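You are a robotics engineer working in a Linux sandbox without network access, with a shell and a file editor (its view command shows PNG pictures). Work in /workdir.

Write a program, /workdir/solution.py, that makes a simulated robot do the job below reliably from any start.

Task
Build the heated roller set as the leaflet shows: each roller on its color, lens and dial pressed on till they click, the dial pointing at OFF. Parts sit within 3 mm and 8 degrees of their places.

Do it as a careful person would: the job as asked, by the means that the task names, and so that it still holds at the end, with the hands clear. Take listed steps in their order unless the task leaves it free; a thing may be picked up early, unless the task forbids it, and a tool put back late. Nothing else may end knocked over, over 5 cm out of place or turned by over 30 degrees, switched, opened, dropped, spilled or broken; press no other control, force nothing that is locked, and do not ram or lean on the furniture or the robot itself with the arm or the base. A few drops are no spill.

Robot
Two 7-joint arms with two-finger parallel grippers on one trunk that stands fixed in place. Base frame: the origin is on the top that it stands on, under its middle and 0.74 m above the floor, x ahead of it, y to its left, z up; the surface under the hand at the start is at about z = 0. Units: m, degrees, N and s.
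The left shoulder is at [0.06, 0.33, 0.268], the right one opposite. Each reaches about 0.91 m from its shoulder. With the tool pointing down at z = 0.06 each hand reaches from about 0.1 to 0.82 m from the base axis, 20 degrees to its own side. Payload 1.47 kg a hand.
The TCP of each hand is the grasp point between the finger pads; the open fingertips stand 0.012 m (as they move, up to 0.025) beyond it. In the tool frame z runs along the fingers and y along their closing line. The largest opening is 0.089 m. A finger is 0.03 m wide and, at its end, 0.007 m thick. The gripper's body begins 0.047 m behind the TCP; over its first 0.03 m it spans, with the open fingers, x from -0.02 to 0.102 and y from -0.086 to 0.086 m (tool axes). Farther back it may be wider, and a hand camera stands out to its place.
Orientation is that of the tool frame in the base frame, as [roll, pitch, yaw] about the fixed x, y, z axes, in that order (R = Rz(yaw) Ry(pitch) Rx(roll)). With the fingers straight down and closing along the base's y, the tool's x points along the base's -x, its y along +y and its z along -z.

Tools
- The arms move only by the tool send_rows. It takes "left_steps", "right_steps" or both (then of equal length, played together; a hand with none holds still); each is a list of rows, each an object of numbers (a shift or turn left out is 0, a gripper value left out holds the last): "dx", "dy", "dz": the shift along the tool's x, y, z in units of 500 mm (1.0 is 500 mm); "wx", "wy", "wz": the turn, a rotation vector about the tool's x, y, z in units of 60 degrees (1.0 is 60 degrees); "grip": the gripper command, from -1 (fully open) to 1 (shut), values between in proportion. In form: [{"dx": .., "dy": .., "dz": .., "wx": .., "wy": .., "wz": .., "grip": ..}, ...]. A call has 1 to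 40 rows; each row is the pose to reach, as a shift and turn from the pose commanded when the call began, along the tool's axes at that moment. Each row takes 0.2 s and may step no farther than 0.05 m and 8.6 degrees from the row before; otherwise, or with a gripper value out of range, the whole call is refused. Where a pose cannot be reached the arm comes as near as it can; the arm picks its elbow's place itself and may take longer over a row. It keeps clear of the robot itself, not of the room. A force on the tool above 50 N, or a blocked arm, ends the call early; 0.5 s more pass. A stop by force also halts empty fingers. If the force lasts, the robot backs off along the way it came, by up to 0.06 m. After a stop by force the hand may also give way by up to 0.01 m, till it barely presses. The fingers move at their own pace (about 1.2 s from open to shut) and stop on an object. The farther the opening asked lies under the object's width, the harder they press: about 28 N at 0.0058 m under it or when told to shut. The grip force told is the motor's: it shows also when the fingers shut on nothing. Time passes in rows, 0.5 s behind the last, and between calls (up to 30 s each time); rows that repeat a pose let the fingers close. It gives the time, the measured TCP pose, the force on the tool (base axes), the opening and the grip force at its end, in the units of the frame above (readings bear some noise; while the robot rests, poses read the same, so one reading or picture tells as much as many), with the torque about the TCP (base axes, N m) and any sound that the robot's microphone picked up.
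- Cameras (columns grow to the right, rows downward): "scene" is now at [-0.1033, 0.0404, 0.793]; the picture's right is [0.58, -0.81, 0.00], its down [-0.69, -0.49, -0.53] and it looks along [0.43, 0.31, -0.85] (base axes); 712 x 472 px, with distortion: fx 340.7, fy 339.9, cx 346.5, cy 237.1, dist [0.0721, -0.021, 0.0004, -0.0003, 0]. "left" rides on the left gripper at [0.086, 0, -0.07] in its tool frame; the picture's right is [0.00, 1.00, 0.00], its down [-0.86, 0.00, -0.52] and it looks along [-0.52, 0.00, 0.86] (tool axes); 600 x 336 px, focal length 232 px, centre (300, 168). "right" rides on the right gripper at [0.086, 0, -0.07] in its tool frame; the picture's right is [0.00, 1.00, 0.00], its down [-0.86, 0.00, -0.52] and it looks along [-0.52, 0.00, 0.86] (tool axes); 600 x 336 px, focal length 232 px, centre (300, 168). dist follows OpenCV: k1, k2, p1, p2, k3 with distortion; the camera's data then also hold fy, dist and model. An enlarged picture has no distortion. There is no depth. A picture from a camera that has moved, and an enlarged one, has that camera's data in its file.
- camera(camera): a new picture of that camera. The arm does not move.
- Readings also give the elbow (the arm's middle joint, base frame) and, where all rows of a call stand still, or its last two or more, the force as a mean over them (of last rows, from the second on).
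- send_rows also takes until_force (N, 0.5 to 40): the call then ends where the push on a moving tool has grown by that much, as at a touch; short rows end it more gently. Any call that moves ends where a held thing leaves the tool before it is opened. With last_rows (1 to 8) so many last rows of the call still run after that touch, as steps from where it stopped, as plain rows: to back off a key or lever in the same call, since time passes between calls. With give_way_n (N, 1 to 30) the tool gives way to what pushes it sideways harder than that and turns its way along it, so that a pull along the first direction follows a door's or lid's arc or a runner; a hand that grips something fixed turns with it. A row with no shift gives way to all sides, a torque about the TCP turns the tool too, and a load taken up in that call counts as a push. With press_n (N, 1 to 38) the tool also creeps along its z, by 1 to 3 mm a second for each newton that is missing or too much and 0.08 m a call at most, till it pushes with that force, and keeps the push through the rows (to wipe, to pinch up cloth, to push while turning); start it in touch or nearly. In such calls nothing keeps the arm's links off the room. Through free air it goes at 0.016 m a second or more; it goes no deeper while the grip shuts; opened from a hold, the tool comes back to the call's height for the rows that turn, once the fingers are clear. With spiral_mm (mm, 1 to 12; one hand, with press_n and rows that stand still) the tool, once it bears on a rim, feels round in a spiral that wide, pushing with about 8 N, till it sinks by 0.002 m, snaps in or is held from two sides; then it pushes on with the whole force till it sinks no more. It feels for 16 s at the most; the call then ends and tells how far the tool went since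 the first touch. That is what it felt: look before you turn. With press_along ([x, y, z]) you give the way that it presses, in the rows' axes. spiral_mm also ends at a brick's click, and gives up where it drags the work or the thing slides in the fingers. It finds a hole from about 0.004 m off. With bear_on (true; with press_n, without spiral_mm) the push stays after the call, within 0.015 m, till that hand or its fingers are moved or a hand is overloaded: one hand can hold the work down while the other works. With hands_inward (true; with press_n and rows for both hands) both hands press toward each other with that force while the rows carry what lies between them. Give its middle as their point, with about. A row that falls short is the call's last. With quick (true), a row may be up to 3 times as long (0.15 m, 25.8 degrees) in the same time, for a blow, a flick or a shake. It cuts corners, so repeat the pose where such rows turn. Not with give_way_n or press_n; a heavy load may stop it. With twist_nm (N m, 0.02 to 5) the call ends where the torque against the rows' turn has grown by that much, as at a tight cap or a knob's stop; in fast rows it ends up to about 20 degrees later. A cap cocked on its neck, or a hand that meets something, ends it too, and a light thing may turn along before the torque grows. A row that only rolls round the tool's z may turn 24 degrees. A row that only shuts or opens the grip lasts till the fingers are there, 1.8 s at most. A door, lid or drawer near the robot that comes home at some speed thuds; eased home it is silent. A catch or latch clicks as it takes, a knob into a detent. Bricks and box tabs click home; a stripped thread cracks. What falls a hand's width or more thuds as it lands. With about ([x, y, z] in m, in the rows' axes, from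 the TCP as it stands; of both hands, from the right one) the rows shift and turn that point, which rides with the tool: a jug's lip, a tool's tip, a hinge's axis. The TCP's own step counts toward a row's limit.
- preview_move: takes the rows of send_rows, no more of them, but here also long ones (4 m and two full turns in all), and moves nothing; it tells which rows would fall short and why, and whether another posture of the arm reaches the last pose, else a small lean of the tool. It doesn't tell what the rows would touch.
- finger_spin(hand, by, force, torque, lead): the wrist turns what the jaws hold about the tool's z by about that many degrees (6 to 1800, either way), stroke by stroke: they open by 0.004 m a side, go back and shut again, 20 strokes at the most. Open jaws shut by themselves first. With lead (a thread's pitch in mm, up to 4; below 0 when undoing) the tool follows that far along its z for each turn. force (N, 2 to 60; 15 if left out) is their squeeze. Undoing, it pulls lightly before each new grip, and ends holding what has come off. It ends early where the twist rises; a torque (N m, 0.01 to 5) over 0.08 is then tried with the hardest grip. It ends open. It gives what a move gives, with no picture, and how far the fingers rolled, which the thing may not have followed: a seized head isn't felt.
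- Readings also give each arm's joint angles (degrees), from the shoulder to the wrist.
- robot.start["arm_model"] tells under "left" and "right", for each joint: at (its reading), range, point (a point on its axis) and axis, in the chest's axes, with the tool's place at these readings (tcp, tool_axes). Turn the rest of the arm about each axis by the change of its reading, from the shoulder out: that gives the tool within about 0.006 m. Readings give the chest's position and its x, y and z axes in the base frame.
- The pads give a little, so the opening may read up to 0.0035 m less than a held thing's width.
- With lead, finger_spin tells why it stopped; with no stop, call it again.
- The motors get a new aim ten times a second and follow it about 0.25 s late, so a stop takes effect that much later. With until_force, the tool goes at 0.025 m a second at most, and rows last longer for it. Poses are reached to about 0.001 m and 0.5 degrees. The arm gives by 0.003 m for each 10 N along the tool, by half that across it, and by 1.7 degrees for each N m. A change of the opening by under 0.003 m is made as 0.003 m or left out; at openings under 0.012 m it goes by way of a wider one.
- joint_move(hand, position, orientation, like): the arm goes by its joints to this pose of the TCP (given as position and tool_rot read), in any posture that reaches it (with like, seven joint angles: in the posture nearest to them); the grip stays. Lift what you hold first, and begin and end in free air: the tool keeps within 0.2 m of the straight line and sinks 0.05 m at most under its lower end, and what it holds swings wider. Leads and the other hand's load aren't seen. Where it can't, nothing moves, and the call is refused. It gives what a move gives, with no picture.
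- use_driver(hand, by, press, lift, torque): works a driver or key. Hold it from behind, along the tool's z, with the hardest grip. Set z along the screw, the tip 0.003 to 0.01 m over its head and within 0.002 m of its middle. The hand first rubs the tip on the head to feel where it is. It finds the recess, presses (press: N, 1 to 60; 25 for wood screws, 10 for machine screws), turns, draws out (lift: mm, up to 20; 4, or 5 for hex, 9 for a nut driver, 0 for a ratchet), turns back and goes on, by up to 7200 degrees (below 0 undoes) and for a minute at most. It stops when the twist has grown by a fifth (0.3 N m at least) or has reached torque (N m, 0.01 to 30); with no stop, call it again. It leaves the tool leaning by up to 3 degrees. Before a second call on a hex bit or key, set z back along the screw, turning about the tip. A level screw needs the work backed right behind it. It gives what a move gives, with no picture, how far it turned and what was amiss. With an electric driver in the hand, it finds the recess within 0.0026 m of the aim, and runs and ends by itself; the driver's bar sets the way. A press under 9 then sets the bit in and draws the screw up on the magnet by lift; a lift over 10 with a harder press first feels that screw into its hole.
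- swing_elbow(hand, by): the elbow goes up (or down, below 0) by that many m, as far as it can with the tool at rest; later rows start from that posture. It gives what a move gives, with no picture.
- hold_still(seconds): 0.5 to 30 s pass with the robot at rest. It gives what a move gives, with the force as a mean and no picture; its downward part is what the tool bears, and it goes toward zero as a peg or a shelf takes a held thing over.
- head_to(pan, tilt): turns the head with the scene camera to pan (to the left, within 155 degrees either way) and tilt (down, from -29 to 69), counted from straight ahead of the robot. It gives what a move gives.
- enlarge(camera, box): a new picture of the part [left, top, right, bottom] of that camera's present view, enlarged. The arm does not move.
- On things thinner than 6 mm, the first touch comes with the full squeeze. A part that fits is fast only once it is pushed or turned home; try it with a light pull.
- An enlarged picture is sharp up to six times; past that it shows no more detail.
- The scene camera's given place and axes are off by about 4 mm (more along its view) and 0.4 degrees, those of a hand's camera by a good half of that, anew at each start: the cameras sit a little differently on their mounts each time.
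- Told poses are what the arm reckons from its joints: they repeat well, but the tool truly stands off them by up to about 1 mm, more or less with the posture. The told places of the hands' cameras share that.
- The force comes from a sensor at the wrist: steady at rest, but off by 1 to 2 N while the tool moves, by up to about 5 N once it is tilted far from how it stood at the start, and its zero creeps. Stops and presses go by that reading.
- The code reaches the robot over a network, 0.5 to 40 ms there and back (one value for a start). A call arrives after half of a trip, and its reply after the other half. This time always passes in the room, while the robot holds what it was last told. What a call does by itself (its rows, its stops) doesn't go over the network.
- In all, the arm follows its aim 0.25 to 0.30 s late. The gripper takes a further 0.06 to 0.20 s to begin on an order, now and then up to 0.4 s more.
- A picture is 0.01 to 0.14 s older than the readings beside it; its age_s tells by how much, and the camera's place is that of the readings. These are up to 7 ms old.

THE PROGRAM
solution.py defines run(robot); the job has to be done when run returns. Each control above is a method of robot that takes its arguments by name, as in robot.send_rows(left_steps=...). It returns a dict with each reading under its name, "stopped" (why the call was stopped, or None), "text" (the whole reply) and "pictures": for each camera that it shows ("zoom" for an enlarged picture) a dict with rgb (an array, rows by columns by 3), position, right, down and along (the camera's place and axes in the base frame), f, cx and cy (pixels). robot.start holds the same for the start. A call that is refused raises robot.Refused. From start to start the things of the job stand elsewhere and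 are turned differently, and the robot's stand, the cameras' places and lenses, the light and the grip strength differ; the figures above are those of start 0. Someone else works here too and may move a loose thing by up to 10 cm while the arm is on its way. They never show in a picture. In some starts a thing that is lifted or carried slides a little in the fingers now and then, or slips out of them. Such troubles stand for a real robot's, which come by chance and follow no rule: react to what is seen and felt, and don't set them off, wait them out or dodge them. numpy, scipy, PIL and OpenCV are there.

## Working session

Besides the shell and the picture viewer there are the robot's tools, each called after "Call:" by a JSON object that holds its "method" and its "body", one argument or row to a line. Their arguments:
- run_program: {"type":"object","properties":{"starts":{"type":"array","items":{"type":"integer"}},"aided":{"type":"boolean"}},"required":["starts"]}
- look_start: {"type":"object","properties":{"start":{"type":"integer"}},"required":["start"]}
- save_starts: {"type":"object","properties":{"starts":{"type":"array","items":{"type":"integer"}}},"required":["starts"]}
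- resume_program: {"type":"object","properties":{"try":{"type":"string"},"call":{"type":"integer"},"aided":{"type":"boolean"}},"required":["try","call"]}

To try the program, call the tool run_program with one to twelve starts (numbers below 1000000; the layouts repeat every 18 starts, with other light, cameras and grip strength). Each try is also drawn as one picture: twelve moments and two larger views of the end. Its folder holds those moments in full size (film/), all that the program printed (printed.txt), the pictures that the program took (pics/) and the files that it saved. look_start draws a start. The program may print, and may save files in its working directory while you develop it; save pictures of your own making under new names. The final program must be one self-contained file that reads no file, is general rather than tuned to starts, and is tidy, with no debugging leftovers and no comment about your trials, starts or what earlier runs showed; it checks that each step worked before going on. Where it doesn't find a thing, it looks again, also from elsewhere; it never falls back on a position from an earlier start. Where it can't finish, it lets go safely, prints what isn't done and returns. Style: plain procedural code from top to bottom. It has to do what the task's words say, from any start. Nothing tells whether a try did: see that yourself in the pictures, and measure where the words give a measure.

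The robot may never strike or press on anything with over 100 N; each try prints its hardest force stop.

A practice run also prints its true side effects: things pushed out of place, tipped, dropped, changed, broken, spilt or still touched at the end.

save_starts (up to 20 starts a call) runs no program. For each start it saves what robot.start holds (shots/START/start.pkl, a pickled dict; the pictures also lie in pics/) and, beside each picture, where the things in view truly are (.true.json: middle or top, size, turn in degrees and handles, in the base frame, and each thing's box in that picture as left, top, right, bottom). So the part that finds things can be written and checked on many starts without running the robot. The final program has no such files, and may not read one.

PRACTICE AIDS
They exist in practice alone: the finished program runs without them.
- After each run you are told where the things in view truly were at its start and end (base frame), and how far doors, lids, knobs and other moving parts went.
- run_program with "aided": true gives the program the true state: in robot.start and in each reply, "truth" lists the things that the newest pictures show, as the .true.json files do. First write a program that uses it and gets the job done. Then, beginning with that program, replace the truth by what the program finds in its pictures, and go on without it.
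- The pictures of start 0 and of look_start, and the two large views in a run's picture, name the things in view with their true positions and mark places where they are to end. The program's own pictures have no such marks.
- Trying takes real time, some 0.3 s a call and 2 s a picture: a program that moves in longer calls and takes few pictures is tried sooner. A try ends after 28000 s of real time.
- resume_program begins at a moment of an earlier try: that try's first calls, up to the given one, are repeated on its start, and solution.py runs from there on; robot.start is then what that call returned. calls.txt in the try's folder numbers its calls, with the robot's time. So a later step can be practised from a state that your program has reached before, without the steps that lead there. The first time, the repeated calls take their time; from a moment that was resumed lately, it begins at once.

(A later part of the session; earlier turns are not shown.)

View /workdir/runs/002_start1/pics/000_scene.png

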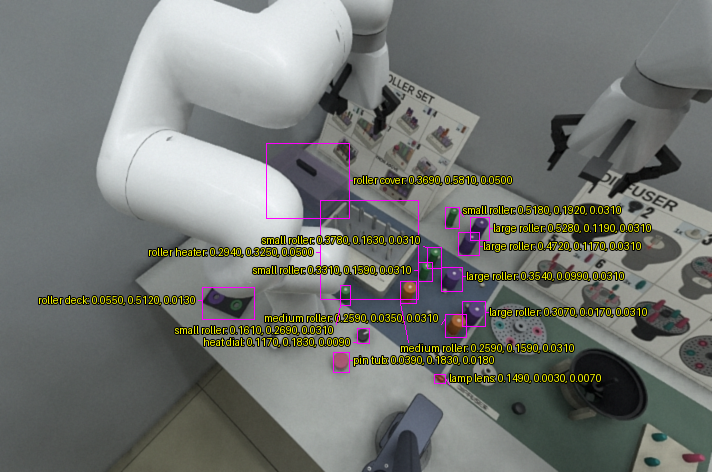

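```bash
cd /workdir; cat > tab.py <<'E'
import json,pickle,glob,sys
import numpy as np, cv2
ims=[]
for s in range(18):
    d=pickle.load(open(f'shots/{s}/start.pkl','rb'))
    T={}
    for c in ['scene','left','right']:
        for t in json.load(open(f'shots/{s}/pics/000_{c}.true.json'))['things']:
            T[(t['name'],tuple(t['centre']))]=t
    print('---',s,d['left_position'],d['right_position'],d['head pan, tilt'],d['left_joint angles'],d['right_joint angles'])
    for k in sorted(T): 
        t=T[k]; print('   ',t['name'],t['centre'],t['size'],t['yaw'],t['tilt'],t['foot_top_z'])
    ims.append(d['pictures']['scene']['rgb'])
for j in range(3):
    m=np.vstack([np.hstack(ims[6*j+2*i:6*j+2*i+2]) for i in range(3)])
    cv2.imwrite(f'pics/m{j}.png',m[:,:,::-1])
E
python3 tab.py
```

```text
--- 0 [0.4336, 0.4025, 0.3533] [0.3904, 0.0305, 0.3544] [35.5, 57.9] [-48.0, -22.2, 29.6, 115.1, 10.8, 84.6, 158.6] [43.3, 2.3, 4.3, 93.5, -0.2, 84.2, -132.4]
    heat dial [0.247, 0.092, 0.009] [0.028, 0.028, 0.017] 108.0 0 [0.0, 0.017]
    lamp lens [0.215, -0.006, 0.007] [0.014, 0.014, 0.02] 56.0 90 [0.0, 0.014]
    large roller [0.381, -0.015, 0.031] [0.035, 0.035, 0.062] -90.0 0 [0.0, 0.062]
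    large roller [0.42, 0.036, 0.031] [0.035, 0.035, 0.062] -89.0 0 [0.0, 0.062]
    large roller [0.475, 0.051, 0.031] [0.035, 0.035, 0.062] -87.0 0 [0.0, 0.062]
    large roller [0.565, 0.073, 0.031] [0.035, 0.035, 0.062] -96.0 0 [0.0, 0.062]
    medium roller [0.309, -0.015, 0.031] [0.029, 0.029, 0.062] -90.0 0 [0.0, 0.062]
    medium roller [0.329, 0.108, 0.031] [0.029, 0.029, 0.062] 94.0 0 [0.0, 0.062]
    pin tub [0.21, 0.246, 0.018] [0.033, 0.033, 0.035] 66.0 0 [0.0, 0.035]
    roller cover [0.407, 0.513, 0.05] [0.22, 0.112, 0.099] -92.0 0 [0.0, 0.099]
    roller deck [0.139, 0.467, 0.017] [0.212, 0.104, 0.026] -176.0 2 [0.0, 0.034]
    roller heater [0.383, 0.262, 0.05] [0.236, 0.172, 0.1] -90.0 0 [0.0, 0.1]
    small roller [0.266, 0.205, 0.031] [0.023, 0.023, 0.062] -64.0 0 [0.0, 0.062]
    small roller [0.309, 0.047, 0.031] [0.023, 0.023, 0.062] -90.0 0 [0.0, 0.062]
    small roller [0.381, 0.109, 0.031] [0.023, 0.023, 0.062] -90.0 0 [0.0, 0.062]
    small roller [0.453, 0.109, 0.031] [0.023, 0.023, 0.062] -90.0 0 [0.0, 0.062]
--- 1 [0.386, 0.413, 0.328] [0.4628, 0.008, 0.3613] [39.6, 56.5] [-36.7, -29.3, 17.2, 126.6, 8.4, 81.8, 157.2] [35.3, 10.2, 5.5, 82.6, -1.2, 87.2, -139.2]
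    heat dial [0.117, 0.183, 0.009] [0.028, 0.028, 0.017] -115.0 0 [0.0, 0.017]
    lamp lens [0.149, 0.003, 0.007] [0.014, 0.014, 0.02] 96.0 90 [0.0, 0.014]
    large roller [0.307, 0.017, 0.031] [0.035, 0.035, 0.062] -91.0 0 [0.0, 0.062]
    large roller [0.354, 0.099, 0.031] [0.035, 0.035, 0.062] -57.0 0 [0.0, 0.062]
    large roller [0.472, 0.117, 0.031] [0.035, 0.035, 0.062] -88.0 0 [0.0, 0.062]
    large roller [0.528, 0.119, 0.031] [0.035, 0.035, 0.062] -71.0 0 [0.0, 0.062]
    medium roller [0.259, 0.035, 0.031] [0.029, 0.029, 0.062] -90.0 0 [0.0, 0.062]
    medium roller [0.259, 0.159, 0.031] [0.029, 0.029, 0.062] -90.0 0 [0.0, 0.062]
    pin tub [0.039, 0.183, 0.018] [0.033, 0.033, 0.035] 51.0 0 [0.0, 0.035]
    roller cover [0.369, 0.581, 0.05] [0.22, 0.112, 0.099] -92.0 0 [0.0, 0.099]
    roller deck [0.055, 0.512, 0.013] [0.212, 0.104, 0.026] -164.0 0 [0.0, 0.026]
    roller heater [0.294, 0.325, 0.05] [0.236, 0.172, 0.1] -87.0 0 [0.0, 0.1]
    small roller [0.161, 0.269, 0.031] [0.023, 0.023, 0.062] -168.0 0 [0.0, 0.062]
    small roller [0.331, 0.159, 0.031] [0.023, 0.023, 0.062] -90.0 0 [0.0, 0.062]
    small roller [0.378, 0.163, 0.031] [0.023, 0.023, 0.062] 77.0 0 [0.0, 0.062]
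    small roller [0.518, 0.192, 0.031] [0.023, 0.023, 0.062] -163.0 0 [0.0, 0.062]
--- 2 [0.4017, 0.2297, 0.3306] [0.442, -0.1373, 0.2855] [20.7, 62.9] [36.3, -25.0, -15.8, 123.2, -6.7, 81.0, -157.0] [54.4, -10.8, -25.5, 117.9, -4.9, 72.0, -149.1]
    heat dial [0.093, -0.071, 0.009] [0.028, 0.028, 0.017] -70.0 0 [0.0, 0.017]
    lamp lens [0.196, -0.169, 0.007] [0.014, 0.014, 0.02] -170.0 90 [0.0, 0.014]
    large roller [0.358, -0.06, 0.031] [0.035, 0.035, 0.062] -101.0 0 [0.0, 0.062]
    large roller [0.381, -0.116, 0.031] [0.035, 0.035, 0.062] -90.0 0 [0.0, 0.062]
    large roller [0.453, -0.116, 0.031] [0.035, 0.035, 0.062] -90.0 0 [0.0, 0.062]
    large roller [0.472, -0.014, 0.031] [0.035, 0.035, 0.062] -87.0 0 [0.0, 0.062]
    medium roller [0.185, -0.115, 0.031] [0.029, 0.029, 0.062] 12.0 0 [0.0, 0.062]
    medium roller [0.309, 0.009, 0.031] [0.029, 0.029, 0.062] -90.0 0 [0.0, 0.062]
    pin tub [0.212, 0.09, 0.018] [0.033, 0.033, 0.035] 66.0 0 [0.0, 0.035]
    roller cover [0.404, 0.426, 0.05] [0.22, 0.112, 0.099] -85.0 0 [0.0, 0.099]
    roller deck [0.203, 0.467, 0.018] [0.212, 0.104, 0.026] -14.0 5 [0.0, 0.035]
    roller heater [0.385, 0.173, 0.05] [0.236, 0.172, 0.1] -87.0 0 [0.0, 0.1]
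    small roller [0.112, 0.064, 0.031] [0.023, 0.023, 0.062] -101.0 0 [0.0, 0.062]
    small roller [0.309, -0.054, 0.031] [0.023, 0.023, 0.062] -90.0 0 [0.0, 0.062]
    small roller [0.365, 0.023, 0.031] [0.023, 0.023, 0.062] -2.0 0 [0.0, 0.062]
    small roller [0.415, 0.018, 0.031] [0.023, 0.023, 0.062] 159.0 0 [0.0, 0.062]
--- 3 [0.3907, 0.248, 0.2748] [0.3819, -0.0862, 0.3221] [22.4, 61.0] [49.5, -31.2, -29.0, 134.2, -15.1, 74.3, -151.6] [45.4, -14.7, -7.2, 116.7, -1.9, 78.0, -141.2]
    heat dial [0.151, -0.003, 0.009] [0.028, 0.028, 0.017] 124.0 0 [0.0, 0.017]
    lamp lens [0.143, -0.152, 0.007] [0.014, 0.014, 0.02] 171.0 90 [0.0, 0.014]
    large roller [0.246, -0.022, 0.031] [0.035, 0.035, 0.062] -81.0 0 [0.0, 0.062]
    large roller [0.324, -0.092, 0.031] [0.035, 0.035, 0.062] -102.0 0 [0.0, 0.062]
    large roller [0.409, -0.106, 0.031] [0.035, 0.035, 0.062] -80.0 0 [0.0, 0.062]
    large roller [0.481, -0.067, 0.031] [0.035, 0.035, 0.062] -101.0 0 [0.0, 0.062]
    medium roller [0.28, -0.152, 0.031] [0.029, 0.029, 0.062] -35.0 0 [0.0, 0.062]
    medium roller [0.313, 0.028, 0.031] [0.029, 0.029, 0.062] -6.0 0 [0.0, 0.062]
    pin tub [0.199, 0.215, 0.018] [0.033, 0.033, 0.035] 13.0 0 [0.0, 0.035]
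    roller cover [0.431, 0.433, 0.05] [0.22, 0.112, 0.099] -89.0 0 [0.0, 0.099]
    roller deck [0.259, 0.433, 0.02] [0.212, 0.104, 0.026] -94.0 0 [0.007, 0.033]
    roller heater [0.388, 0.186, 0.05] [0.236, 0.172, 0.1] -92.0 0 [0.0, 0.1]
    small roller [0.152, 0.051, 0.031] [0.023, 0.023, 0.062] -111.0 0 [0.0, 0.062]
    small roller [0.227, 0.055, 0.031] [0.023, 0.023, 0.062] -20.0 0 [0.0, 0.062]
    small roller [0.381, 0.009, 0.031] [0.023, 0.023, 0.062] -90.0 0 [0.0, 0.062]
    small roller [0.46, 0.032, 0.031] [0.023, 0.023, 0.062] 32.0 0 [0.0, 0.062]
--- 4 [0.3876, 0.5103, 0.3435] [0.4589, 0.062, 0.2757] [28.8, 60.3] [-44.8, -20.8, 12.9, 118.1, 4.6, 82.2, 146.8] [41.0, 16.2, 4.1, 88.6, -1.2, 75.1, -134.7]
    air baffle [0.27, -0.115, 0.013] [0.048, 0.048, 0.025] -90.0 0 [0.0, 0.025]
    face plate [0.405, -0.127, 0.011] [0.117, 0.115, 0.022] -90.0 0 [0.0, 0.022]
    heat dial [0.104, 0.142, 0.009] [0.028, 0.028, 0.017] -77.0 0 [0.0, 0.017]
    lamp lens [0.131, -0.032, 0.007] [0.014, 0.014, 0.02] 72.0 90 [0.0, 0.014]
    large roller [0.411, -0.01, 0.031] [0.035, 0.035, 0.062] -115.0 0 [0.0, 0.062]
    large roller [0.451, 0.07, 0.031] [0.035, 0.035, 0.062] -82.0 0 [0.0, 0.062]
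    large roller [0.505, -0.002, 0.031] [0.035, 0.035, 0.062] -16.0 0 [0.0, 0.062]
    large roller [0.511, 0.067, 0.031] [0.035, 0.035, 0.062] 174.0 0 [0.0, 0.062]
    medium roller [0.309, -0.016, 0.031] [0.029, 0.029, 0.062] -90.0 0 [0.0, 0.062]
    medium roller [0.309, 0.109, 0.031] [0.029, 0.029, 0.062] -90.0 0 [0.0, 0.062]
    roller cover [0.391, 0.524, 0.05] [0.22, 0.112, 0.099] -82.0 0 [0.0, 0.099]
    roller heater [0.354, 0.27, 0.05] [0.236, 0.172, 0.1] -91.0 0 [0.0, 0.1]
    small roller [0.205, 0.196, 0.031] [0.023, 0.023, 0.062] -119.0 0 [0.0, 0.062]
    small roller [0.256, 0.113, 0.031] [0.023, 0.023, 0.062] 27.0 0 [0.0, 0.062]
    small roller [0.381, 0.109, 0.031] [0.023, 0.023, 0.062] -90.0 0 [0.0, 0.062]
    small roller [0.479, 0.127, 0.031] [0.023, 0.023, 0.062] 116.0 0 [0.0, 0.062]
--- 5 [0.3983, 0.4025, 0.3276] [0.4627, 0.0043, 0.3343] [32.8, 61.7] [-59.7, -33.3, 35.4, 124.3, 18.7, 84.6, 149.2] [30.6, 9.1, 10.2, 88.5, -1.6, 82.5, -139.2]
    heat dial [0.084, 0.056, 0.009] [0.028, 0.028, 0.017] 21.0 0 [0.0, 0.017]
    lamp lens [0.121, 0.005, 0.007] [0.014, 0.014, 0.02] 10.0 90 [0.0, 0.014]
    large roller [0.33, 0.035, 0.031] [0.035, 0.035, 0.062] -88.0 0 [0.0, 0.062]
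    large roller [0.367, -0.034, 0.031] [0.035, 0.035, 0.062] -99.0 0 [0.0, 0.062]
    large roller [0.45, 0.008, 0.031] [0.035, 0.035, 0.062] -96.0 0 [0.0, 0.062]
    large roller [0.548, -0.009, 0.031] [0.035, 0.035, 0.062] -94.0 0 [0.0, 0.062]
    medium roller [0.206, 0.163, 0.031] [0.029, 0.029, 0.062] -110.0 0 [0.0, 0.062]
    medium roller [0.309, -0.015, 0.031] [0.029, 0.029, 0.062] -90.0 0 [0.0, 0.062]
    pin tub [0.176, 0.271, 0.018] [0.033, 0.033, 0.035] 55.0 0 [0.0, 0.035]
    roller cover [0.426, 0.52, 0.05] [0.22, 0.112, 0.099] -95.0 0 [0.0, 0.099]
    roller heater [0.366, 0.27, 0.05] [0.236, 0.172, 0.1] -89.0 0 [0.0, 0.1]
    roller set leaflet [0.624, 0.262, 0.133] [0.42, 0.193, 0.265] -87.0 0 [0.0, 0.265]
    small roller [0.066, 0.116, 0.031] [0.023, 0.023, 0.062] -86.0 0 [0.0, 0.062]
    small roller [0.248, 0.092, 0.031] [0.023, 0.023, 0.062] 123.0 0 [0.0, 0.062]
    small roller [0.381, 0.109, 0.031] [0.023, 0.023, 0.062] -90.0 0 [0.0, 0.062]
    small roller [0.453, 0.109, 0.031] [0.023, 0.023, 0.062] -90.0 0 [0.0, 0.062]
--- 6 [0.4639, 0.4675, 0.2891] [0.4614, -0.0403, 0.2657] [32.8, 59.3] [-55.6, -12.3, 33.5, 117.6, 7.0, 72.7, 155.2] [27.9, 3.6, 8.2, 106.5, -0.5, 69.9, -143.7]
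    heat dial [0.251, 0.076, 0.009] [0.028, 0.028, 0.017] -104.0 0 [0.0, 0.017]
    lamp lens [0.208, -0.071, 0.007] [0.014, 0.014, 0.02] 41.0 90 [0.0, 0.014]
    large roller [0.381, 0.046, 0.031] [0.035, 0.035, 0.062] -90.0 0 [0.0, 0.062]
    large roller [0.382, -0.015, 0.031] [0.035, 0.035, 0.062] -83.0 0 [0.0, 0.062]
    large roller [0.473, 0.066, 0.031] [0.035, 0.035, 0.062] 76.0 0 [0.0, 0.062]
    large roller [0.529, 0.025, 0.031] [0.035, 0.035, 0.062] -85.0 0 [0.0, 0.062]
    medium roller [0.3, 0.002, 0.031] [0.029, 0.029, 0.062] -13.0 0 [0.0, 0.062]
    medium roller [0.328, 0.101, 0.031] [0.029, 0.029, 0.062] -156.0 0 [0.0, 0.062]
    pin tub [0.14, 0.236, 0.018] [0.033, 0.033, 0.035] -107.0 0 [0.0, 0.035]
    roller cover [0.463, 0.527, 0.05] [0.22, 0.112, 0.099] -87.0 0 [0.0, 0.099]
    roller deck [0.187, 0.518, 0.018] [0.212, 0.104, 0.026] 160.0 3 [0.0, 0.035]
    roller heater [0.402, 0.271, 0.05] [0.236, 0.172, 0.1] -83.0 0 [0.0, 0.1]
    small roller [0.231, 0.124, 0.031] [0.023, 0.023, 0.062] -112.0 0 [0.0, 0.062]
    small roller [0.309, 0.046, 0.031] [0.023, 0.023, 0.062] -90.0 0 [0.0, 0.062]
    small roller [0.398, 0.112, 0.031] [0.023, 0.023, 0.062] -3.0 0 [0.0, 0.062]
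    small roller [0.479, 0.114, 0.031] [0.023, 0.023, 0.062] -177.0 0 [0.0, 0.062]
--- 7 [0.4109, 0.3053, 0.3641] [0.4607, -0.0454, 0.3566] [21.4, 60.5] [74.8, -42.7, -45.8, 115.9, -29.3, 95.9, -145.6] [27.1, 2.9, 8.6, 92.5, -0.4, 84.7, -144.2]
    heat dial [0.11, 0.098, 0.009] [0.028, 0.028, 0.017] -82.0 0 [0.0, 0.017]
    lamp lens [0.282, -0.109, 0.007] [0.014, 0.014, 0.02] 110.0 90 [0.0, 0.014]
    large roller [0.36, -0.083, 0.031] [0.035, 0.035, 0.062] -82.0 0 [0.0, 0.062]
    large roller [0.36, 0.013, 0.031] [0.035, 0.035, 0.062] 100.0 0 [0.0, 0.062]
    large roller [0.433, 0.007, 0.031] [0.035, 0.035, 0.062] -88.0 0 [0.0, 0.062]
    large roller [0.489, -0.075, 0.031] [0.035, 0.035, 0.062] -96.0 0 [0.0, 0.062]
    medium roller [0.233, -0.029, 0.031] [0.029, 0.029, 0.062] 55.0 0 [0.0, 0.062]
    medium roller [0.309, 0.059, 0.031] [0.029, 0.029, 0.062] -90.0 0 [0.0, 0.062]
    pin tub [0.18, 0.267, 0.018] [0.033, 0.033, 0.035] 1.0 0 [0.0, 0.035]
    roller cover [0.416, 0.477, 0.05] [0.22, 0.112, 0.099] -95.0 0 [0.0, 0.099]
    roller deck [0.248, 0.481, 0.02] [0.212, 0.104, 0.026] 98.0 0 [0.007, 0.033]
    roller heater [0.366, 0.228, 0.05] [0.236, 0.172, 0.1] -90.0 0 [0.0, 0.1]
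    small roller [0.237, 0.059, 0.031] [0.023, 0.023, 0.062] -90.0 0 [0.0, 0.062]
    small roller [0.303, 0.016, 0.031] [0.023, 0.023, 0.062] -118.0 0 [0.0, 0.062]
    small roller [0.381, 0.059, 0.031] [0.023, 0.023, 0.062] -90.0 0 [0.0, 0.062]
    small roller [0.467, 0.067, 0.031] [0.023, 0.023, 0.062] -11.0 0 [0.0, 0.062]
--- 8 [0.4192, 0.1971, 0.2829] [0.4323, -0.1648, 0.293] [18.9, 63.0] [38.3, -19.2, -15.6, 126.5, -5.4, 72.1, -154.8] [85.8, -24.8, -52.0, 120.0, -19.9, 76.6, -138.7]
    heat dial [0.127, -0.104, 0.009] [0.028, 0.028, 0.017] 156.0 0 [0.0, 0.017]
    lamp lens [0.242, -0.205, 0.007] [0.014, 0.014, 0.02] -100.0 90 [0.0, 0.014]
    large roller [0.306, -0.18, 0.031] [0.035, 0.035, 0.062] -95.0 0 [0.0, 0.062]
    large roller [0.363, -0.107, 0.031] [0.035, 0.035, 0.062] -101.0 0 [0.0, 0.062]
    large roller [0.431, -0.103, 0.031] [0.035, 0.035, 0.062] 150.0 0 [0.0, 0.062]
    large roller [0.5, -0.159, 0.031] [0.035, 0.035, 0.062] -105.0 0 [0.0, 0.062]
    medium roller [0.118, 0.097, 0.031] [0.029, 0.029, 0.062] -21.0 0 [0.0, 0.062]
    medium roller [0.187, -0.092, 0.031] [0.029, 0.029, 0.062] 123.0 0 [0.0, 0.062]
    pin tub [0.063, 0.182, 0.018] [0.033, 0.033, 0.035] 14.0 0 [0.0, 0.035]
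    roller cover [0.367, 0.383, 0.05] [0.22, 0.112, 0.099] -90.0 0 [0.0, 0.099]
    roller deck [0.22, 0.383, 0.02] [0.212, 0.104, 0.026] -90.0 0 [0.007, 0.033]
    roller heater [0.296, 0.135, 0.05] [0.236, 0.172, 0.1] -87.0 0 [0.0, 0.1]
    small roller [0.219, -0.039, 0.031] [0.023, 0.023, 0.062] 67.0 0 [0.0, 0.062]
    small roller [0.277, -0.107, 0.031] [0.023, 0.023, 0.062] 128.0 0 [0.0, 0.062]
    small roller [0.331, -0.041, 0.031] [0.023, 0.023, 0.062] -90.0 0 [0.0, 0.062]
    small roller [0.427, 0.112, 0.031] [0.023, 0.023, 0.062] -136.0 0 [0.0, 0.062]
--- 9 [0.3202, 0.4382, 0.3642] [0.3909, 0.031, 0.2937] [47.7, 58.0] [-50.7, -40.3, 17.8, 127.0, 11.5, 91.7, 143.2] [42.2, 2.1, 5.4, 103.7, -0.2, 74.2, -132.3]
    face plate [0.305, -0.127, 0.011] [0.117, 0.115, 0.022] -90.0 0 [0.0, 0.022]
    heat dial [0.058, 0.061, 0.009] [0.028, 0.028, 0.017] -175.0 0 [0.0, 0.017]
    lamp lens [0.121, 0.098, 0.007] [0.014, 0.014, 0.02] -33.0 90 [0.0, 0.014]
    large roller [0.307, 0.047, 0.031] [0.035, 0.035, 0.062] -92.0 0 [0.0, 0.062]
    large roller [0.376, -0.029, 0.031] [0.035, 0.035, 0.062] 154.0 0 [0.0, 0.062]
    large roller [0.387, 0.051, 0.031] [0.035, 0.035, 0.062] -6.0 0 [0.0, 0.062]
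    large roller [0.481, 0.035, 0.031] [0.035, 0.035, 0.062] -163.0 0 [0.0, 0.062]
    medium roller [0.209, 0.129, 0.031] [0.029, 0.029, 0.062] -2.0 0 [0.0, 0.062]
    medium roller [0.321, -0.01, 0.031] [0.029, 0.029, 0.062] -92.0 0 [0.0, 0.062]
    pin tub [0.412, 0.107, 0.018] [0.033, 0.033, 0.035] 96.0 0 [0.0, 0.035]
    roller cover [0.309, 0.526, 0.05] [0.22, 0.112, 0.099] -83.0 0 [0.0, 0.099]
    roller heater [0.265, 0.275, 0.05] [0.236, 0.172, 0.1] -90.0 0 [0.0, 0.1]
    small roller [0.073, 0.199, 0.031] [0.023, 0.023, 0.062] 169.0 0 [0.0, 0.062]
    small roller [0.196, 0.028, 0.031] [0.023, 0.023, 0.062] -167.0 0 [0.0, 0.062]
    small roller [0.281, 0.109, 0.031] [0.023, 0.023, 0.062] -90.0 0 [0.0, 0.062]
    small roller [0.35, 0.126, 0.031] [0.023, 0.023, 0.062] -21.0 0 [0.0, 0.062]
--- 10 [0.4622, 0.4416, 0.2879] [0.3877, -0.0562, 0.306] [30.0, 62.9] [-110.9, -56.5, 63.5, 115.3, 48.6, 95.8, 123.5] [35.7, -10.2, 3.8, 115.0, 0.7, 75.2, -140.7]
    heat dial [0.167, 0.026, 0.009] [0.028, 0.028, 0.017] -80.0 0 [0.0, 0.017]
    lamp lens [0.086, -0.1, 0.007] [0.014, 0.014, 0.02] -85.0 90 [0.0, 0.014]
    large roller [0.262, -0.012, 0.031] [0.035, 0.035, 0.062] -91.0 0 [0.0, 0.062]
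    large roller [0.417, -0.08, 0.031] [0.035, 0.035, 0.062] -114.0 0 [0.0, 0.062]
    large roller [0.497, 0.001, 0.031] [0.035, 0.035, 0.062] -108.0 0 [0.0, 0.062]
    large roller [0.565, 0.013, 0.031] [0.035, 0.035, 0.062] -155.0 0 [0.0, 0.062]
    medium roller [0.309, 0.059, 0.031] [0.029, 0.029, 0.062] -90.0 0 [0.0, 0.062]
    medium roller [0.36, 0.012, 0.031] [0.029, 0.029, 0.062] 28.0 0 [0.0, 0.062]
    pin tub [0.14, 0.262, 0.018] [0.033, 0.033, 0.035] -38.0 0 [0.0, 0.035]
    roller cover [0.417, 0.482, 0.05] [0.22, 0.112, 0.099] -90.0 0 [0.0, 0.099]
    roller heater [0.344, 0.227, 0.05] [0.236, 0.172, 0.1] -92.0 0 [0.0, 0.1]
    roller set leaflet [0.655, 0.307, 0.133] [0.42, 0.193, 0.265] -93.0 0 [0.0, 0.265]
    small roller [0.177, 0.141, 0.031] [0.023, 0.023, 0.062] -31.0 0 [0.0, 0.062]
    small roller [0.309, -0.004, 0.031] [0.023, 0.023, 0.062] -90.0 0 [0.0, 0.062]
    small roller [0.381, 0.059, 0.031] [0.023, 0.023, 0.062] -90.0 0 [0.0, 0.062]
    small roller [0.453, 0.059, 0.031] [0.023, 0.023, 0.062] -90.0 0 [0.0, 0.062]
--- 11 [0.4093, 0.2166, 0.2866] [0.367, -0.1366, 0.3532] [17.8, 61.5] [37.6, -22.6, -16.6, 128.5, -6.6, 73.3, -155.8] [59.2, -24.2, -21.0, 118.1, -8.5, 84.6, -139.4]
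    heat dial [0.174, -0.067, 0.009] [0.028, 0.028, 0.017] 160.0 0 [0.0, 0.017]
    lamp lens [0.239, -0.142, 0.007] [0.014, 0.014, 0.02] 43.0 90 [0.0, 0.014]
    large roller [0.356, -0.055, 0.031] [0.035, 0.035, 0.062] -83.0 0 [0.0, 0.062]
    large roller [0.407, -0.122, 0.031] [0.035, 0.035, 0.062] -88.0 0 [0.0, 0.062]
    large roller [0.473, -0.065, 0.031] [0.035, 0.035, 0.062] -96.0 0 [0.0, 0.062]
    large roller [0.641, -0.038, 0.031] [0.035, 0.035, 0.062] 110.0 0 [0.0, 0.062]
    medium roller [0.309, -0.115, 0.031] [0.029, 0.029, 0.062] -90.0 0 [0.0, 0.062]
    medium roller [0.309, 0.009, 0.031] [0.029, 0.029, 0.062] -90.0 0 [0.0, 0.062]
    pin tub [0.135, 0.137, 0.018] [0.033, 0.033, 0.035] -177.0 0 [0.0, 0.035]
    roller cover [0.417, 0.433, 0.05] [0.22, 0.112, 0.099] -90.0 0 [0.0, 0.099]
    roller deck [0.27, 0.433, 0.02] [0.212, 0.104, 0.026] -90.0 0 [0.007, 0.033]
    roller heater [0.36, 0.181, 0.05] [0.236, 0.172, 0.1] -86.0 0 [0.0, 0.1]
    small roller [0.092, 0.056, 0.031] [0.023, 0.023, 0.062] 41.0 0 [0.0, 0.062]
    small roller [0.309, -0.053, 0.031] [0.023, 0.023, 0.062] -90.0 0 [0.0, 0.062]
    small roller [0.429, -0.009, 0.031] [0.023, 0.023, 0.062] -133.0 0 [0.0, 0.062]
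    small roller [0.526, 0.045, 0.031] [0.023, 0.023, 0.062] -68.0 0 [0.0, 0.062]
--- 12 [0.3739, 0.4725, 0.3326] [0.386, 0.064, 0.3296] [45.4, 63.2] [-36.5, -26.5, 9.4, 124.7, 4.2, 81.5, 151.3] [45.9, 6.5, 4.8, 92.5, -0.5, 81.0, -129.3]
    heat dial [0.077, 0.015, 0.009] [0.028, 0.028, 0.017] -119.0 0 [0.0, 0.017]
    lamp lens [0.079, -0.067, 0.007] [0.014, 0.014, 0.02] 64.0 90 [0.0, 0.014]
    large roller [0.244, -0.019, 0.031] [0.035, 0.035, 0.062] -92.0 0 [0.0, 0.062]
    large roller [0.323, 0.041, 0.031] [0.035, 0.035, 0.062] -71.0 0 [0.0, 0.062]
    large roller [0.415, -0.007, 0.031] [0.035, 0.035, 0.062] -131.0 0 [0.0, 0.062]
    large roller [0.484, 0.055, 0.031] [0.035, 0.035, 0.062] -84.0 0 [0.0, 0.062]
    medium roller [0.053, 0.089, 0.031] [0.029, 0.029, 0.062] -28.0 0 [0.0, 0.062]
    medium roller [0.209, 0.109, 0.031] [0.029, 0.029, 0.062] -90.0 0 [0.0, 0.062]
    pin tub [0.036, 0.222, 0.018] [0.033, 0.033, 0.035] 1.0 0 [0.0, 0.035]
    roller cover [0.317, 0.532, 0.05] [0.22, 0.112, 0.099] -90.0 0 [0.0, 0.099]
    roller deck [0.008, 0.507, 0.013] [0.212, 0.104, 0.026] -132.0 0 [0.0, 0.026]
    roller heater [0.314, 0.283, 0.05] [0.236, 0.172, 0.1] -92.0 0 [0.0, 0.1]
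    small roller [0.137, 0.109, 0.031] [0.023, 0.023, 0.062] -90.0 0 [0.0, 0.062]
    small roller [0.196, 0.058, 0.031] [0.023, 0.023, 0.062] 64.0 0 [0.0, 0.062]
    small roller [0.281, 0.109, 0.031] [0.023, 0.023, 0.062] -90.0 0 [0.0, 0.062]
    small roller [0.397, 0.09, 0.031] [0.023, 0.023, 0.062] -161.0 0 [0.0, 0.062]
--- 13 [0.4383, 0.4676, 0.276] [0.4608, 0.0418, 0.255] [23.6, 59.4] [-71.4, -21.3, 44.8, 123.6, 15.6, 72.6, 146.5] [37.0, 14.0, 6.7, 95.0, -1.7, 71.1, -136.0]
    face plate [0.405, -0.127, 0.011] [0.117, 0.115, 0.022] -90.0 0 [0.0, 0.022]
    heat dial [0.211, 0.095, 0.009] [0.028, 0.028, 0.017] -47.0 0 [0.0, 0.017]
    lamp lens [0.128, 0.078, 0.007] [0.014, 0.014, 0.02] -127.0 90 [0.0, 0.014]
    large roller [0.359, -0.022, 0.031] [0.035, 0.035, 0.062] -78.0 0 [0.0, 0.062]
    large roller [0.359, 0.054, 0.031] [0.035, 0.035, 0.062] -157.0 0 [0.0, 0.062]
    large roller [0.454, 0.014, 0.031] [0.035, 0.035, 0.062] -92.0 0 [0.0, 0.062]
    large roller [0.529, -0.016, 0.031] [0.035, 0.035, 0.062] 138.0 0 [0.0, 0.062]
    medium roller [0.29, -0.007, 0.031] [0.029, 0.029, 0.062] -49.0 0 [0.0, 0.062]
    medium roller [0.309, 0.109, 0.031] [0.029, 0.029, 0.062] -90.0 0 [0.0, 0.062]
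    roller cover [0.405, 0.52, 0.05] [0.22, 0.112, 0.099] -87.0 0 [0.0, 0.099]
    roller heater [0.321, 0.293, 0.05] [0.236, 0.172, 0.1] 2.0 0 [0.0, 0.1]
    roller set leaflet [0.586, 0.3, 0.133] [0.42, 0.193, 0.265] -90.0 0 [0.0, 0.265]
    small roller [0.156, 0.203, 0.031] [0.023, 0.023, 0.062] 29.0 0 [0.0, 0.062]
    small roller [0.309, 0.046, 0.031] [0.023, 0.023, 0.062] -90.0 0 [0.0, 0.062]
    small roller [0.335, 0.162, 0.031] [0.023, 0.023, 0.062] -27.0 0 [0.0, 0.062]
    small roller [0.435, 0.083, 0.031] [0.023, 0.023, 0.062] -103.0 0 [0.0, 0.062]
--- 14 [0.3489, 0.1783, 0.3404] [0.436, -0.1552, 0.2873] [13.1, 63.6] [36.0, -29.7, -6.2, 126.0, -3.1, 83.6, -148.9] [83.2, -20.9, -50.6, 119.7, -16.3, 74.5, -141.0]
    heat dial [0.171, -0.069, 0.009] [0.028, 0.028, 0.017] 100.0 0 [0.0, 0.017]
    lamp lens [0.187, -0.193, 0.007] [0.014, 0.014, 0.02] 86.0 90 [0.0, 0.014]
    large roller [0.381, -0.165, 0.031] [0.035, 0.035, 0.062] -90.0 0 [0.0, 0.062]
    large roller [0.477, -0.131, 0.031] [0.035, 0.035, 0.062] -85.0 0 [0.0, 0.062]
    large roller [0.511, -0.01, 0.031] [0.035, 0.035, 0.062] -79.0 0 [0.0, 0.062]
    large roller [0.542, -0.167, 0.031] [0.035, 0.035, 0.062] 112.0 0 [0.0, 0.062]
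    medium roller [0.196, 0.018, 0.031] [0.029, 0.029, 0.062] -40.0 0 [0.0, 0.062]
    medium roller [0.309, -0.165, 0.031] [0.029, 0.029, 0.062] -90.0 0 [0.0, 0.062]
    pin tub [0.146, 0.15, 0.018] [0.033, 0.033, 0.035] -49.0 0 [0.0, 0.035]
    roller cover [0.417, 0.383, 0.05] [0.22, 0.112, 0.099] -90.0 0 [0.0, 0.099]
    roller deck [0.259, 0.383, 0.02] [0.212, 0.104, 0.026] 84.0 0 [0.007, 0.033]
    roller heater [0.349, 0.132, 0.05] [0.236, 0.172, 0.1] -94.0 0 [0.0, 0.1]
    small roller [0.083, -0.051, 0.031] [0.023, 0.023, 0.062] 56.0 0 [0.0, 0.062]
    small roller [0.309, -0.103, 0.031] [0.023, 0.023, 0.062] -90.0 0 [0.0, 0.062]
    small roller [0.381, -0.041, 0.031] [0.023, 0.023, 0.062] -90.0 0 [0.0, 0.062]
    small roller [0.453, -0.041, 0.031] [0.023, 0.023, 0.062] -90.0 0 [0.0, 0.062]
--- 15 [0.356, 0.2963, 0.332] [0.5031, -0.0264, 0.3028] [29.1, 59.7] [54.3, -44.5, -31.4, 130.3, -21.5, 89.5, -148.7] [8.2, 13.1, 30.1, 90.3, -6.7, 78.4, -141.0]
    heat dial [0.154, 0.09, 0.009] [0.028, 0.028, 0.017] -127.0 0 [0.0, 0.017]
    lamp lens [0.148, -0.008, 0.007] [0.014, 0.014, 0.02] 45.0 90 [0.0, 0.014]
    large roller [0.331, 0.074, 0.031] [0.035, 0.035, 0.062] -89.0 0 [0.0, 0.062]
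    large roller [0.381, -0.016, 0.031] [0.035, 0.035, 0.062] -90.0 0 [0.0, 0.062]
    large roller [0.48, -0.022, 0.031] [0.035, 0.035, 0.062] -172.0 0 [0.0, 0.062]
    large roller [0.5, 0.044, 0.031] [0.035, 0.035, 0.062] -10.0 0 [0.0, 0.062]
    medium roller [0.231, 0.087, 0.031] [0.029, 0.029, 0.062] 153.0 0 [0.0, 0.062]
    medium roller [0.309, -0.016, 0.031] [0.029, 0.029, 0.062] -90.0 0 [0.0, 0.062]
    pin tub [0.136, 0.149, 0.018] [0.033, 0.033, 0.035] -48.0 0 [0.0, 0.035]
    roller cover [0.452, 0.53, 0.05] [0.22, 0.112, 0.099] -93.0 0 [0.0, 0.099]
    roller deck [0.119, 0.484, 0.017] [0.212, 0.104, 0.026] -25.0 2 [0.0, 0.033]
    roller heater [0.365, 0.274, 0.05] [0.236, 0.172, 0.1] -90.0 0 [0.0, 0.1]
    small roller [0.163, 0.201, 0.031] [0.023, 0.023, 0.062] 87.0 0 [0.0, 0.062]
    small roller [0.239, 0.035, 0.031] [0.023, 0.023, 0.062] 59.0 0 [0.0, 0.062]
    small roller [0.242, 0.218, 0.031] [0.023, 0.023, 0.062] -99.0 0 [0.0, 0.062]
    small roller [0.461, 0.093, 0.031] [0.023, 0.023, 0.062] 30.0 0 [0.0, 0.062]
--- 16 [0.427, 0.4258, 0.3014] [0.3895, 0.0448, 0.3572] [26.0, 59.2] [-37.3, -20.7, 19.2, 124.3, 7.0, 75.4, 159.2] [44.3, 4.4, 4.7, 90.5, -0.4, 85.1, -131.0]
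    heat dial [0.135, 0.145, 0.009] [0.028, 0.028, 0.017] -61.0 0 [0.0, 0.017]
    lamp lens [0.219, -0.15, 0.007] [0.014, 0.014, 0.02] -156.0 90 [0.0, 0.014]
    large roller [0.331, -0.005, 0.031] [0.035, 0.035, 0.062] 100.0 0 [0.0, 0.062]
    large roller [0.381, 0.047, 0.031] [0.035, 0.035, 0.062] -90.0 0 [0.0, 0.062]
    large roller [0.408, -0.015, 0.031] [0.035, 0.035, 0.062] -99.0 0 [0.0, 0.062]
    large roller [0.434, 0.069, 0.031] [0.035, 0.035, 0.062] -88.0 0 [0.0, 0.062]
    medium roller [0.267, -0.028, 0.031] [0.029, 0.029, 0.062] -82.0 0 [0.0, 0.062]
    medium roller [0.302, 0.089, 0.031] [0.029, 0.029, 0.062] 147.0 0 [0.0, 0.062]
    roller cover [0.417, 0.533, 0.05] [0.22, 0.112, 0.099] -90.0 0 [0.0, 0.099]
    roller deck [0.219, 0.532, 0.017] [0.212, 0.104, 0.026] 151.0 3 [0.0, 0.035]
    roller heater [0.358, 0.286, 0.05] [0.236, 0.172, 0.1] -91.0 0 [0.0, 0.1]
    roller set leaflet [0.635, 0.199, 0.133] [0.42, 0.193, 0.265] -88.0 0 [0.0, 0.265]
    small roller [0.08, 0.185, 0.031] [0.023, 0.023, 0.062] -70.0 0 [0.0, 0.062]
    small roller [0.203, 0.121, 0.031] [0.023, 0.023, 0.062] -178.0 0 [0.0, 0.062]
    small roller [0.394, 0.119, 0.031] [0.023, 0.023, 0.062] 61.0 0 [0.0, 0.062]
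    small roller [0.492, 0.218, 0.031] [0.023, 0.023, 0.062] 17.0 0 [0.0, 0.062]
--- 17 [0.4089, 0.4934, 0.3102] [0.4618, -0.0222, 0.2999] [51.2, 68.7] [-30.4, -18.3, 4.5, 121.9, 1.4, 76.4, 153.5] [29.0, 5.4, 8.9, 98.7, -0.8, 76.1, -142.0]
    heat dial [0.06, 0.151, 0.009] [0.028, 0.028, 0.017] 35.0 0 [0.0, 0.017]
    lamp lens [0.082, 0.038, 0.007] [0.014, 0.014, 0.02] 56.0 90 [0.0, 0.014]
    large roller [0.353, -0.02, 0.031] [0.035, 0.035, 0.062] -83.0 0 [0.0, 0.062]
    large roller [0.404, 0.051, 0.031] [0.035, 0.035, 0.062] -78.0 0 [0.0, 0.062]
    large roller [0.494, 0.056, 0.031] [0.035, 0.035, 0.062] -87.0 0 [0.0, 0.062]
    large roller [0.552, 0.09, 0.031] [0.035, 0.035, 0.062] -107.0 0 [0.0, 0.062]
    medium roller [0.287, -0.045, 0.031] [0.029, 0.029, 0.062] 130.0 0 [0.0, 0.062]
    medium roller [0.309, 0.109, 0.031] [0.029, 0.029, 0.062] -90.0 0 [0.0, 0.062]
    pin tub [0.208, 0.233, 0.018] [0.033, 0.033, 0.035] 122.0 0 [0.0, 0.035]
    roller cover [0.421, 0.531, 0.05] [0.22, 0.112, 0.099] -87.0 0 [0.0, 0.099]
    roller deck [0.192, 0.497, 0.018] [0.212, 0.104, 0.026] -19.0 3 [0.0, 0.036]
    roller heater [0.365, 0.274, 0.05] [0.236, 0.172, 0.1] -90.0 0 [0.0, 0.1]
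    small roller [0.212, 0.104, 0.031] [0.023, 0.023, 0.062] -82.0 0 [0.0, 0.062]
    small roller [0.309, 0.046, 0.031] [0.023, 0.023, 0.062] -90.0 0 [0.0, 0.062]
    small roller [0.362, 0.105, 0.031] [0.023, 0.023, 0.062] -15.0 0 [0.0, 0.062]
    small roller [0.478, 0.112, 0.031] [0.023, 0.023, 0.062] 169.0 0 [0.0, 0.062]
```

View /workdir/pics/m0.png

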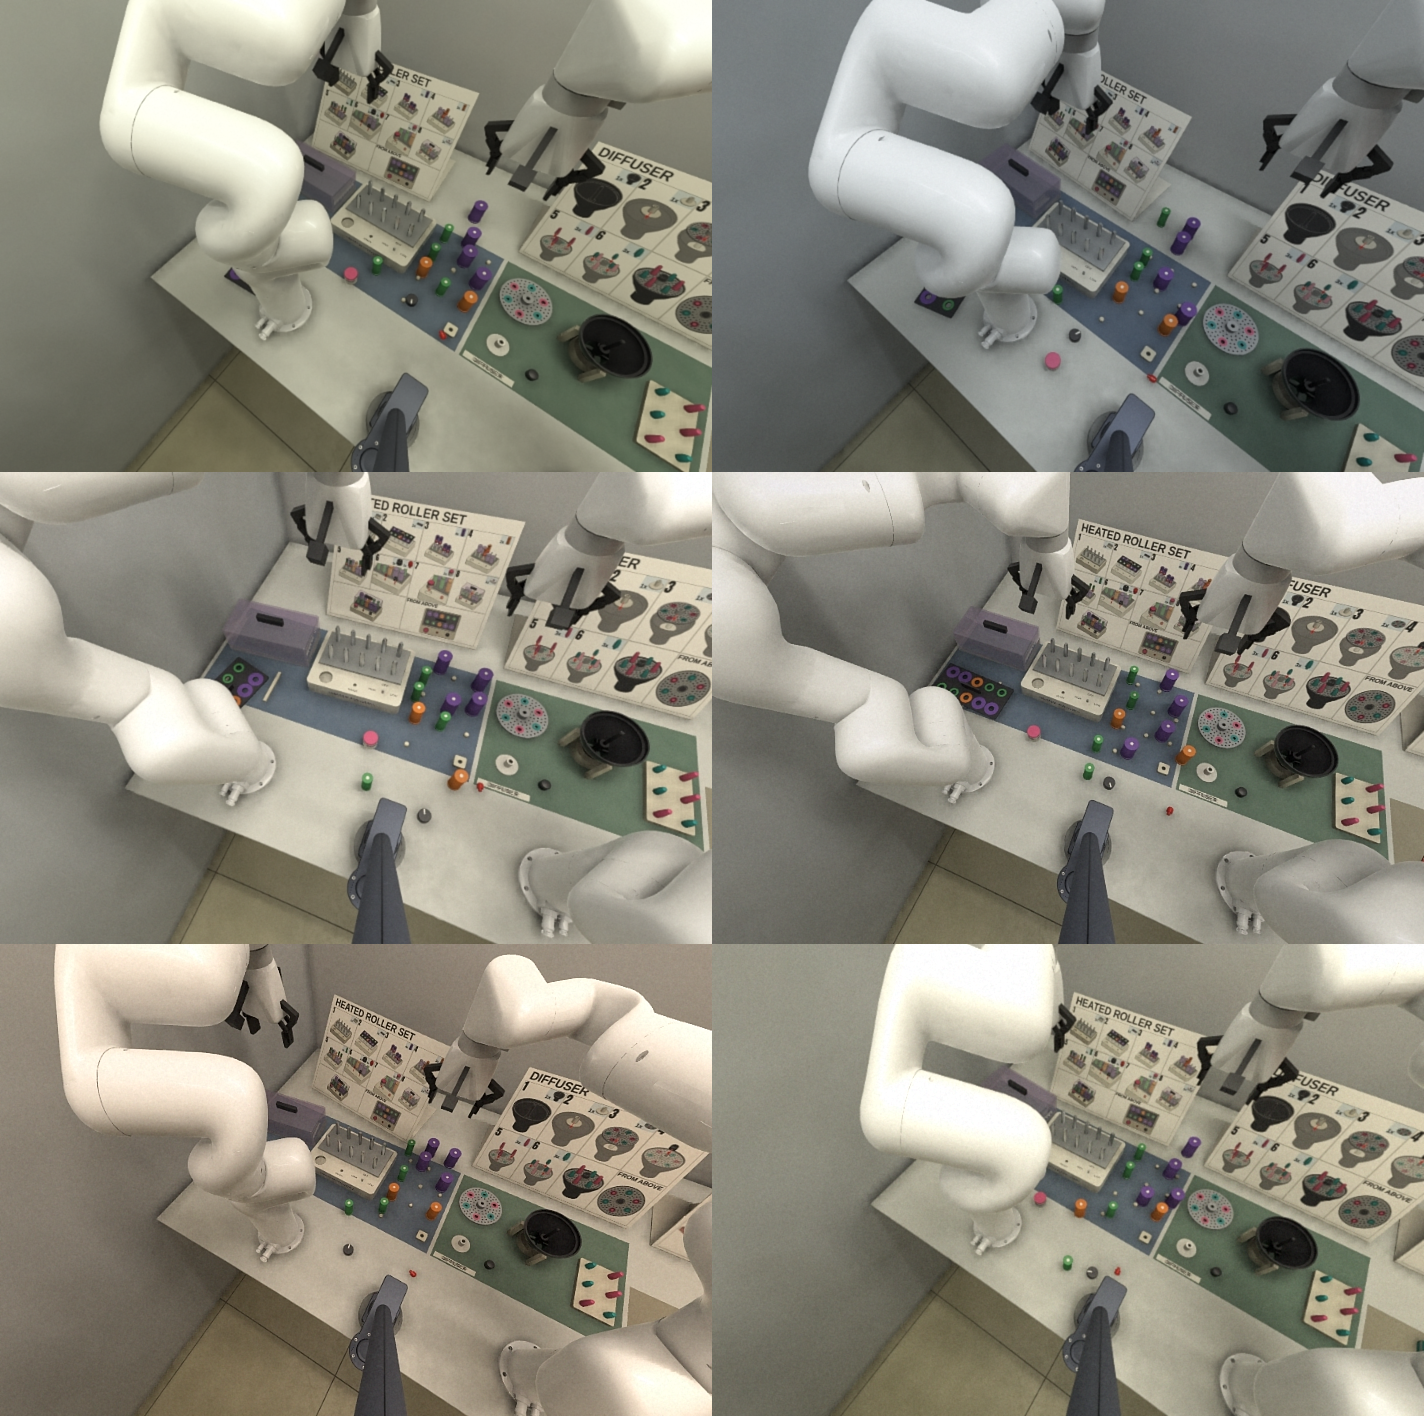

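```bash
cd /workdir; cat > solution.py <<'E'
import numpy as np
def run(robot):
    print(type(robot), dir(robot))
    r=robot.enlarge(camera='left', box=[180,120,450,330])
    r=robot.enlarge(camera='left', box=[190,170,310,240])
    r=robot.enlarge(camera='left', box=[300,170,440,240])
    r=robot.enlarge(camera='left', box=[180,225,310,300])
    r=robot.enlarge(camera='left', box=[300,225,440,300])
    r=robot.enlarge(camera='left', box=[200,125,400,190])
    r=robot.enlarge(camera='scene', box=[320,60,480,200])
    print({k:v for k,v in r.items() if k!='pictures'})
    print({k:{a:(b if a!='rgb' else b.shape) for a,b in v.items()} for k,v in r['pictures'].items()})
E
```

```text
(no output)
```

Call:
{"method": "run_program", "body": {
  "starts": [0]
}}

```text
start 0: the program ran to its end; ended at 0 s after 7 calls; force stops 0; side effects: none; picture: runs/003_start0/film.png
truly, at the start (base frame, m): roller heater middle [0.383, 0.262, 0.05], turned -90.0 degrees; roller deck middle [0.139, 0.467, 0.017], turned -176.0 degrees; large roller middle [0.381, -0.015, 0.031], turned -90.0 degrees; large roller middle [0.565, 0.073, 0.031], turned -96.0 degrees; medium roller middle [0.309, -0.015, 0.031], turned -90.0 degrees; small roller middle [0.453, 0.109, 0.031], turned -90.0 degrees; small roller middle [0.309, 0.047, 0.031], turned -90.0 degrees; small roller middle [0.381, 0.109, 0.031], turned -90.0 degrees; small roller middle [0.266, 0.205, 0.031], turned -64.0 degrees; medium roller middle [0.329, 0.108, 0.031], turned 94.0 degrees; large roller middle [0.475, 0.051, 0.031], turned -87.0 degrees; large roller middle [0.42, 0.036, 0.031], turned -89.0 degrees; pin tub middle [0.21, 0.246, 0.018], turned 66.0 degrees; roller cover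 middle [0.407, 0.513, 0.05], turned -92.0 degrees; heat dial middle [0.247, 0.092, 0.009], turned 108.0 degrees; lamp lens middle [0.215, -0.006, 0.007], turned 56.0 degrees
truly, at the end (base frame, m): roller heater middle [0.383, 0.262, 0.05], turned -90.0 degrees; roller deck middle [0.139, 0.467, 0.017], turned -176.0 degrees; large roller middle [0.381, -0.015, 0.031], turned -90.0 degrees; large roller middle [0.565, 0.073, 0.031], turned -96.0 degrees; medium roller middle [0.309, -0.015, 0.031], turned -90.0 degrees; small roller middle [0.453, 0.109, 0.031], turned -90.0 degrees; small roller middle [0.309, 0.047, 0.031], turned -90.0 degrees; small roller middle [0.381, 0.109, 0.031], turned -90.0 degrees; small roller middle [0.266, 0.205, 0.031], turned -64.0 degrees; medium roller middle [0.329, 0.108, 0.031], turned 94.0 degrees; large roller middle [0.475, 0.051, 0.031], turned -87.0 degrees; large roller middle [0.42, 0.036, 0.031], turned -89.0 degrees; pin tub middle [0.21, 0.246, 0.018], turned 66.0 degrees; roller cover middle [0.407, 0.513, 0.05], turned -92.0 degrees; heat dial middle [0.247, 0.092, 0.009], turned 108.0 degrees; lamp lens middle [0.215, -0.006, 0.007], turned 56.0 degrees
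<class '__main__.Robot'> ['Refused', '__class__', '__delattr__', '__dict__', '__dir__', '__doc__', '__eq__', '__firstlineno__', '__format__', '__ge__', '__getattr__', '__getattribute__', '__getstate__', '__gt__', '__hash__', '__init__', '__init_subclass__', '__le__', '__lt__', '__module__', '__ne__', '__new__', '__reduce__', '__reduce_ex__', '__repr__', '__setattr__', '__sizeof__', '__static_attributes__', '__str__', '__subclasshook__', '__weakref__', '_answer', '_n', 'start']
{'stopped': None, 'text': '3.45 times; it has an f, cx and cy of its own', '3.45 times; it has an f, cx and cy of its own': ''}
{'zoom': {'position': array([-0.1033,  0.0405,  0.793 ]), 'right': array([ 0.5808, -0.8141,  0.    ]), 'down': array([-0.6897, -0.492 , -0.5313]), 'along': array([ 0.4325,  0.3086, -0.8472]), 'f': 1174.6, 'cx': 173.8, 'cy': 601.6, 'age_s': 0.038, 'rgb': (475, 712, 3)}}
```

```bash
cd /workdir; ls -R runs/003_start0; python3 -c "
import cv2,glob,numpy as np
fs=sorted(glob.glob('runs/003_start0/pics/*zoom*.png'))
print(fs)
ims=[cv2.imread(f) for f in fs]
print([i.shape for i in ims])
W=1200
can=np.zeros((1100,W,3),np.uint8)
pos={4:(0,0),3:(0,600),2:(350,0),1:(350,600),5:(710,0),0:(710,600)}
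for k,(y,x) in pos.items():
    i=ims[k][::-1,::-1]; can[y:y+i.shape[0],x:x+i.shape[1]]=i[:1100-y,:W-x]
cv2.imwrite('pics/leaf.png',can)
"
```

```text
runs/003_start0:
calls.txt
film
film.png
pics
printed.txt
solution.py

runs/003_start0/film:
00_0s.png
01_0s.png
02_0s.png
03_0s.png
04_0s.png
05_0s.png
06_0s.png
07_0s.png
08_0s.png
09_0s.png
10_0s.png
11_0s.png

runs/003_start0/pics:
000_left.json
000_left.png
000_right.json
000_right.png
000_scene.json
000_scene.png
001_zoom.json
001_zoom.png
002_zoom.json
002_zoom.png
003_zoom.json
003_zoom.png
004_zoom.json
004_zoom.png
005_zoom.json
005_zoom.png
006_zoom.json
006_zoom.png
007_zoom.json
007_zoom.png
['runs/003_start0/pics/001_zoom.png', 'runs/003_start0/pics/002_zoom.png', 'runs/003_start0/pics/003_zoom.png', 'runs/003_start0/pics/004_zoom.png', 'runs/003_start0/pics/005_zoom.png', 'runs/003_start0/pics/006_zoom.png', 'runs/003_start0/pics/007_zoom.png']
[(336, 600, 3), (336, 600, 3), (336, 600, 3), (336, 600, 3), (336, 600, 3), (336, 600, 3), (475, 712, 3)]
```

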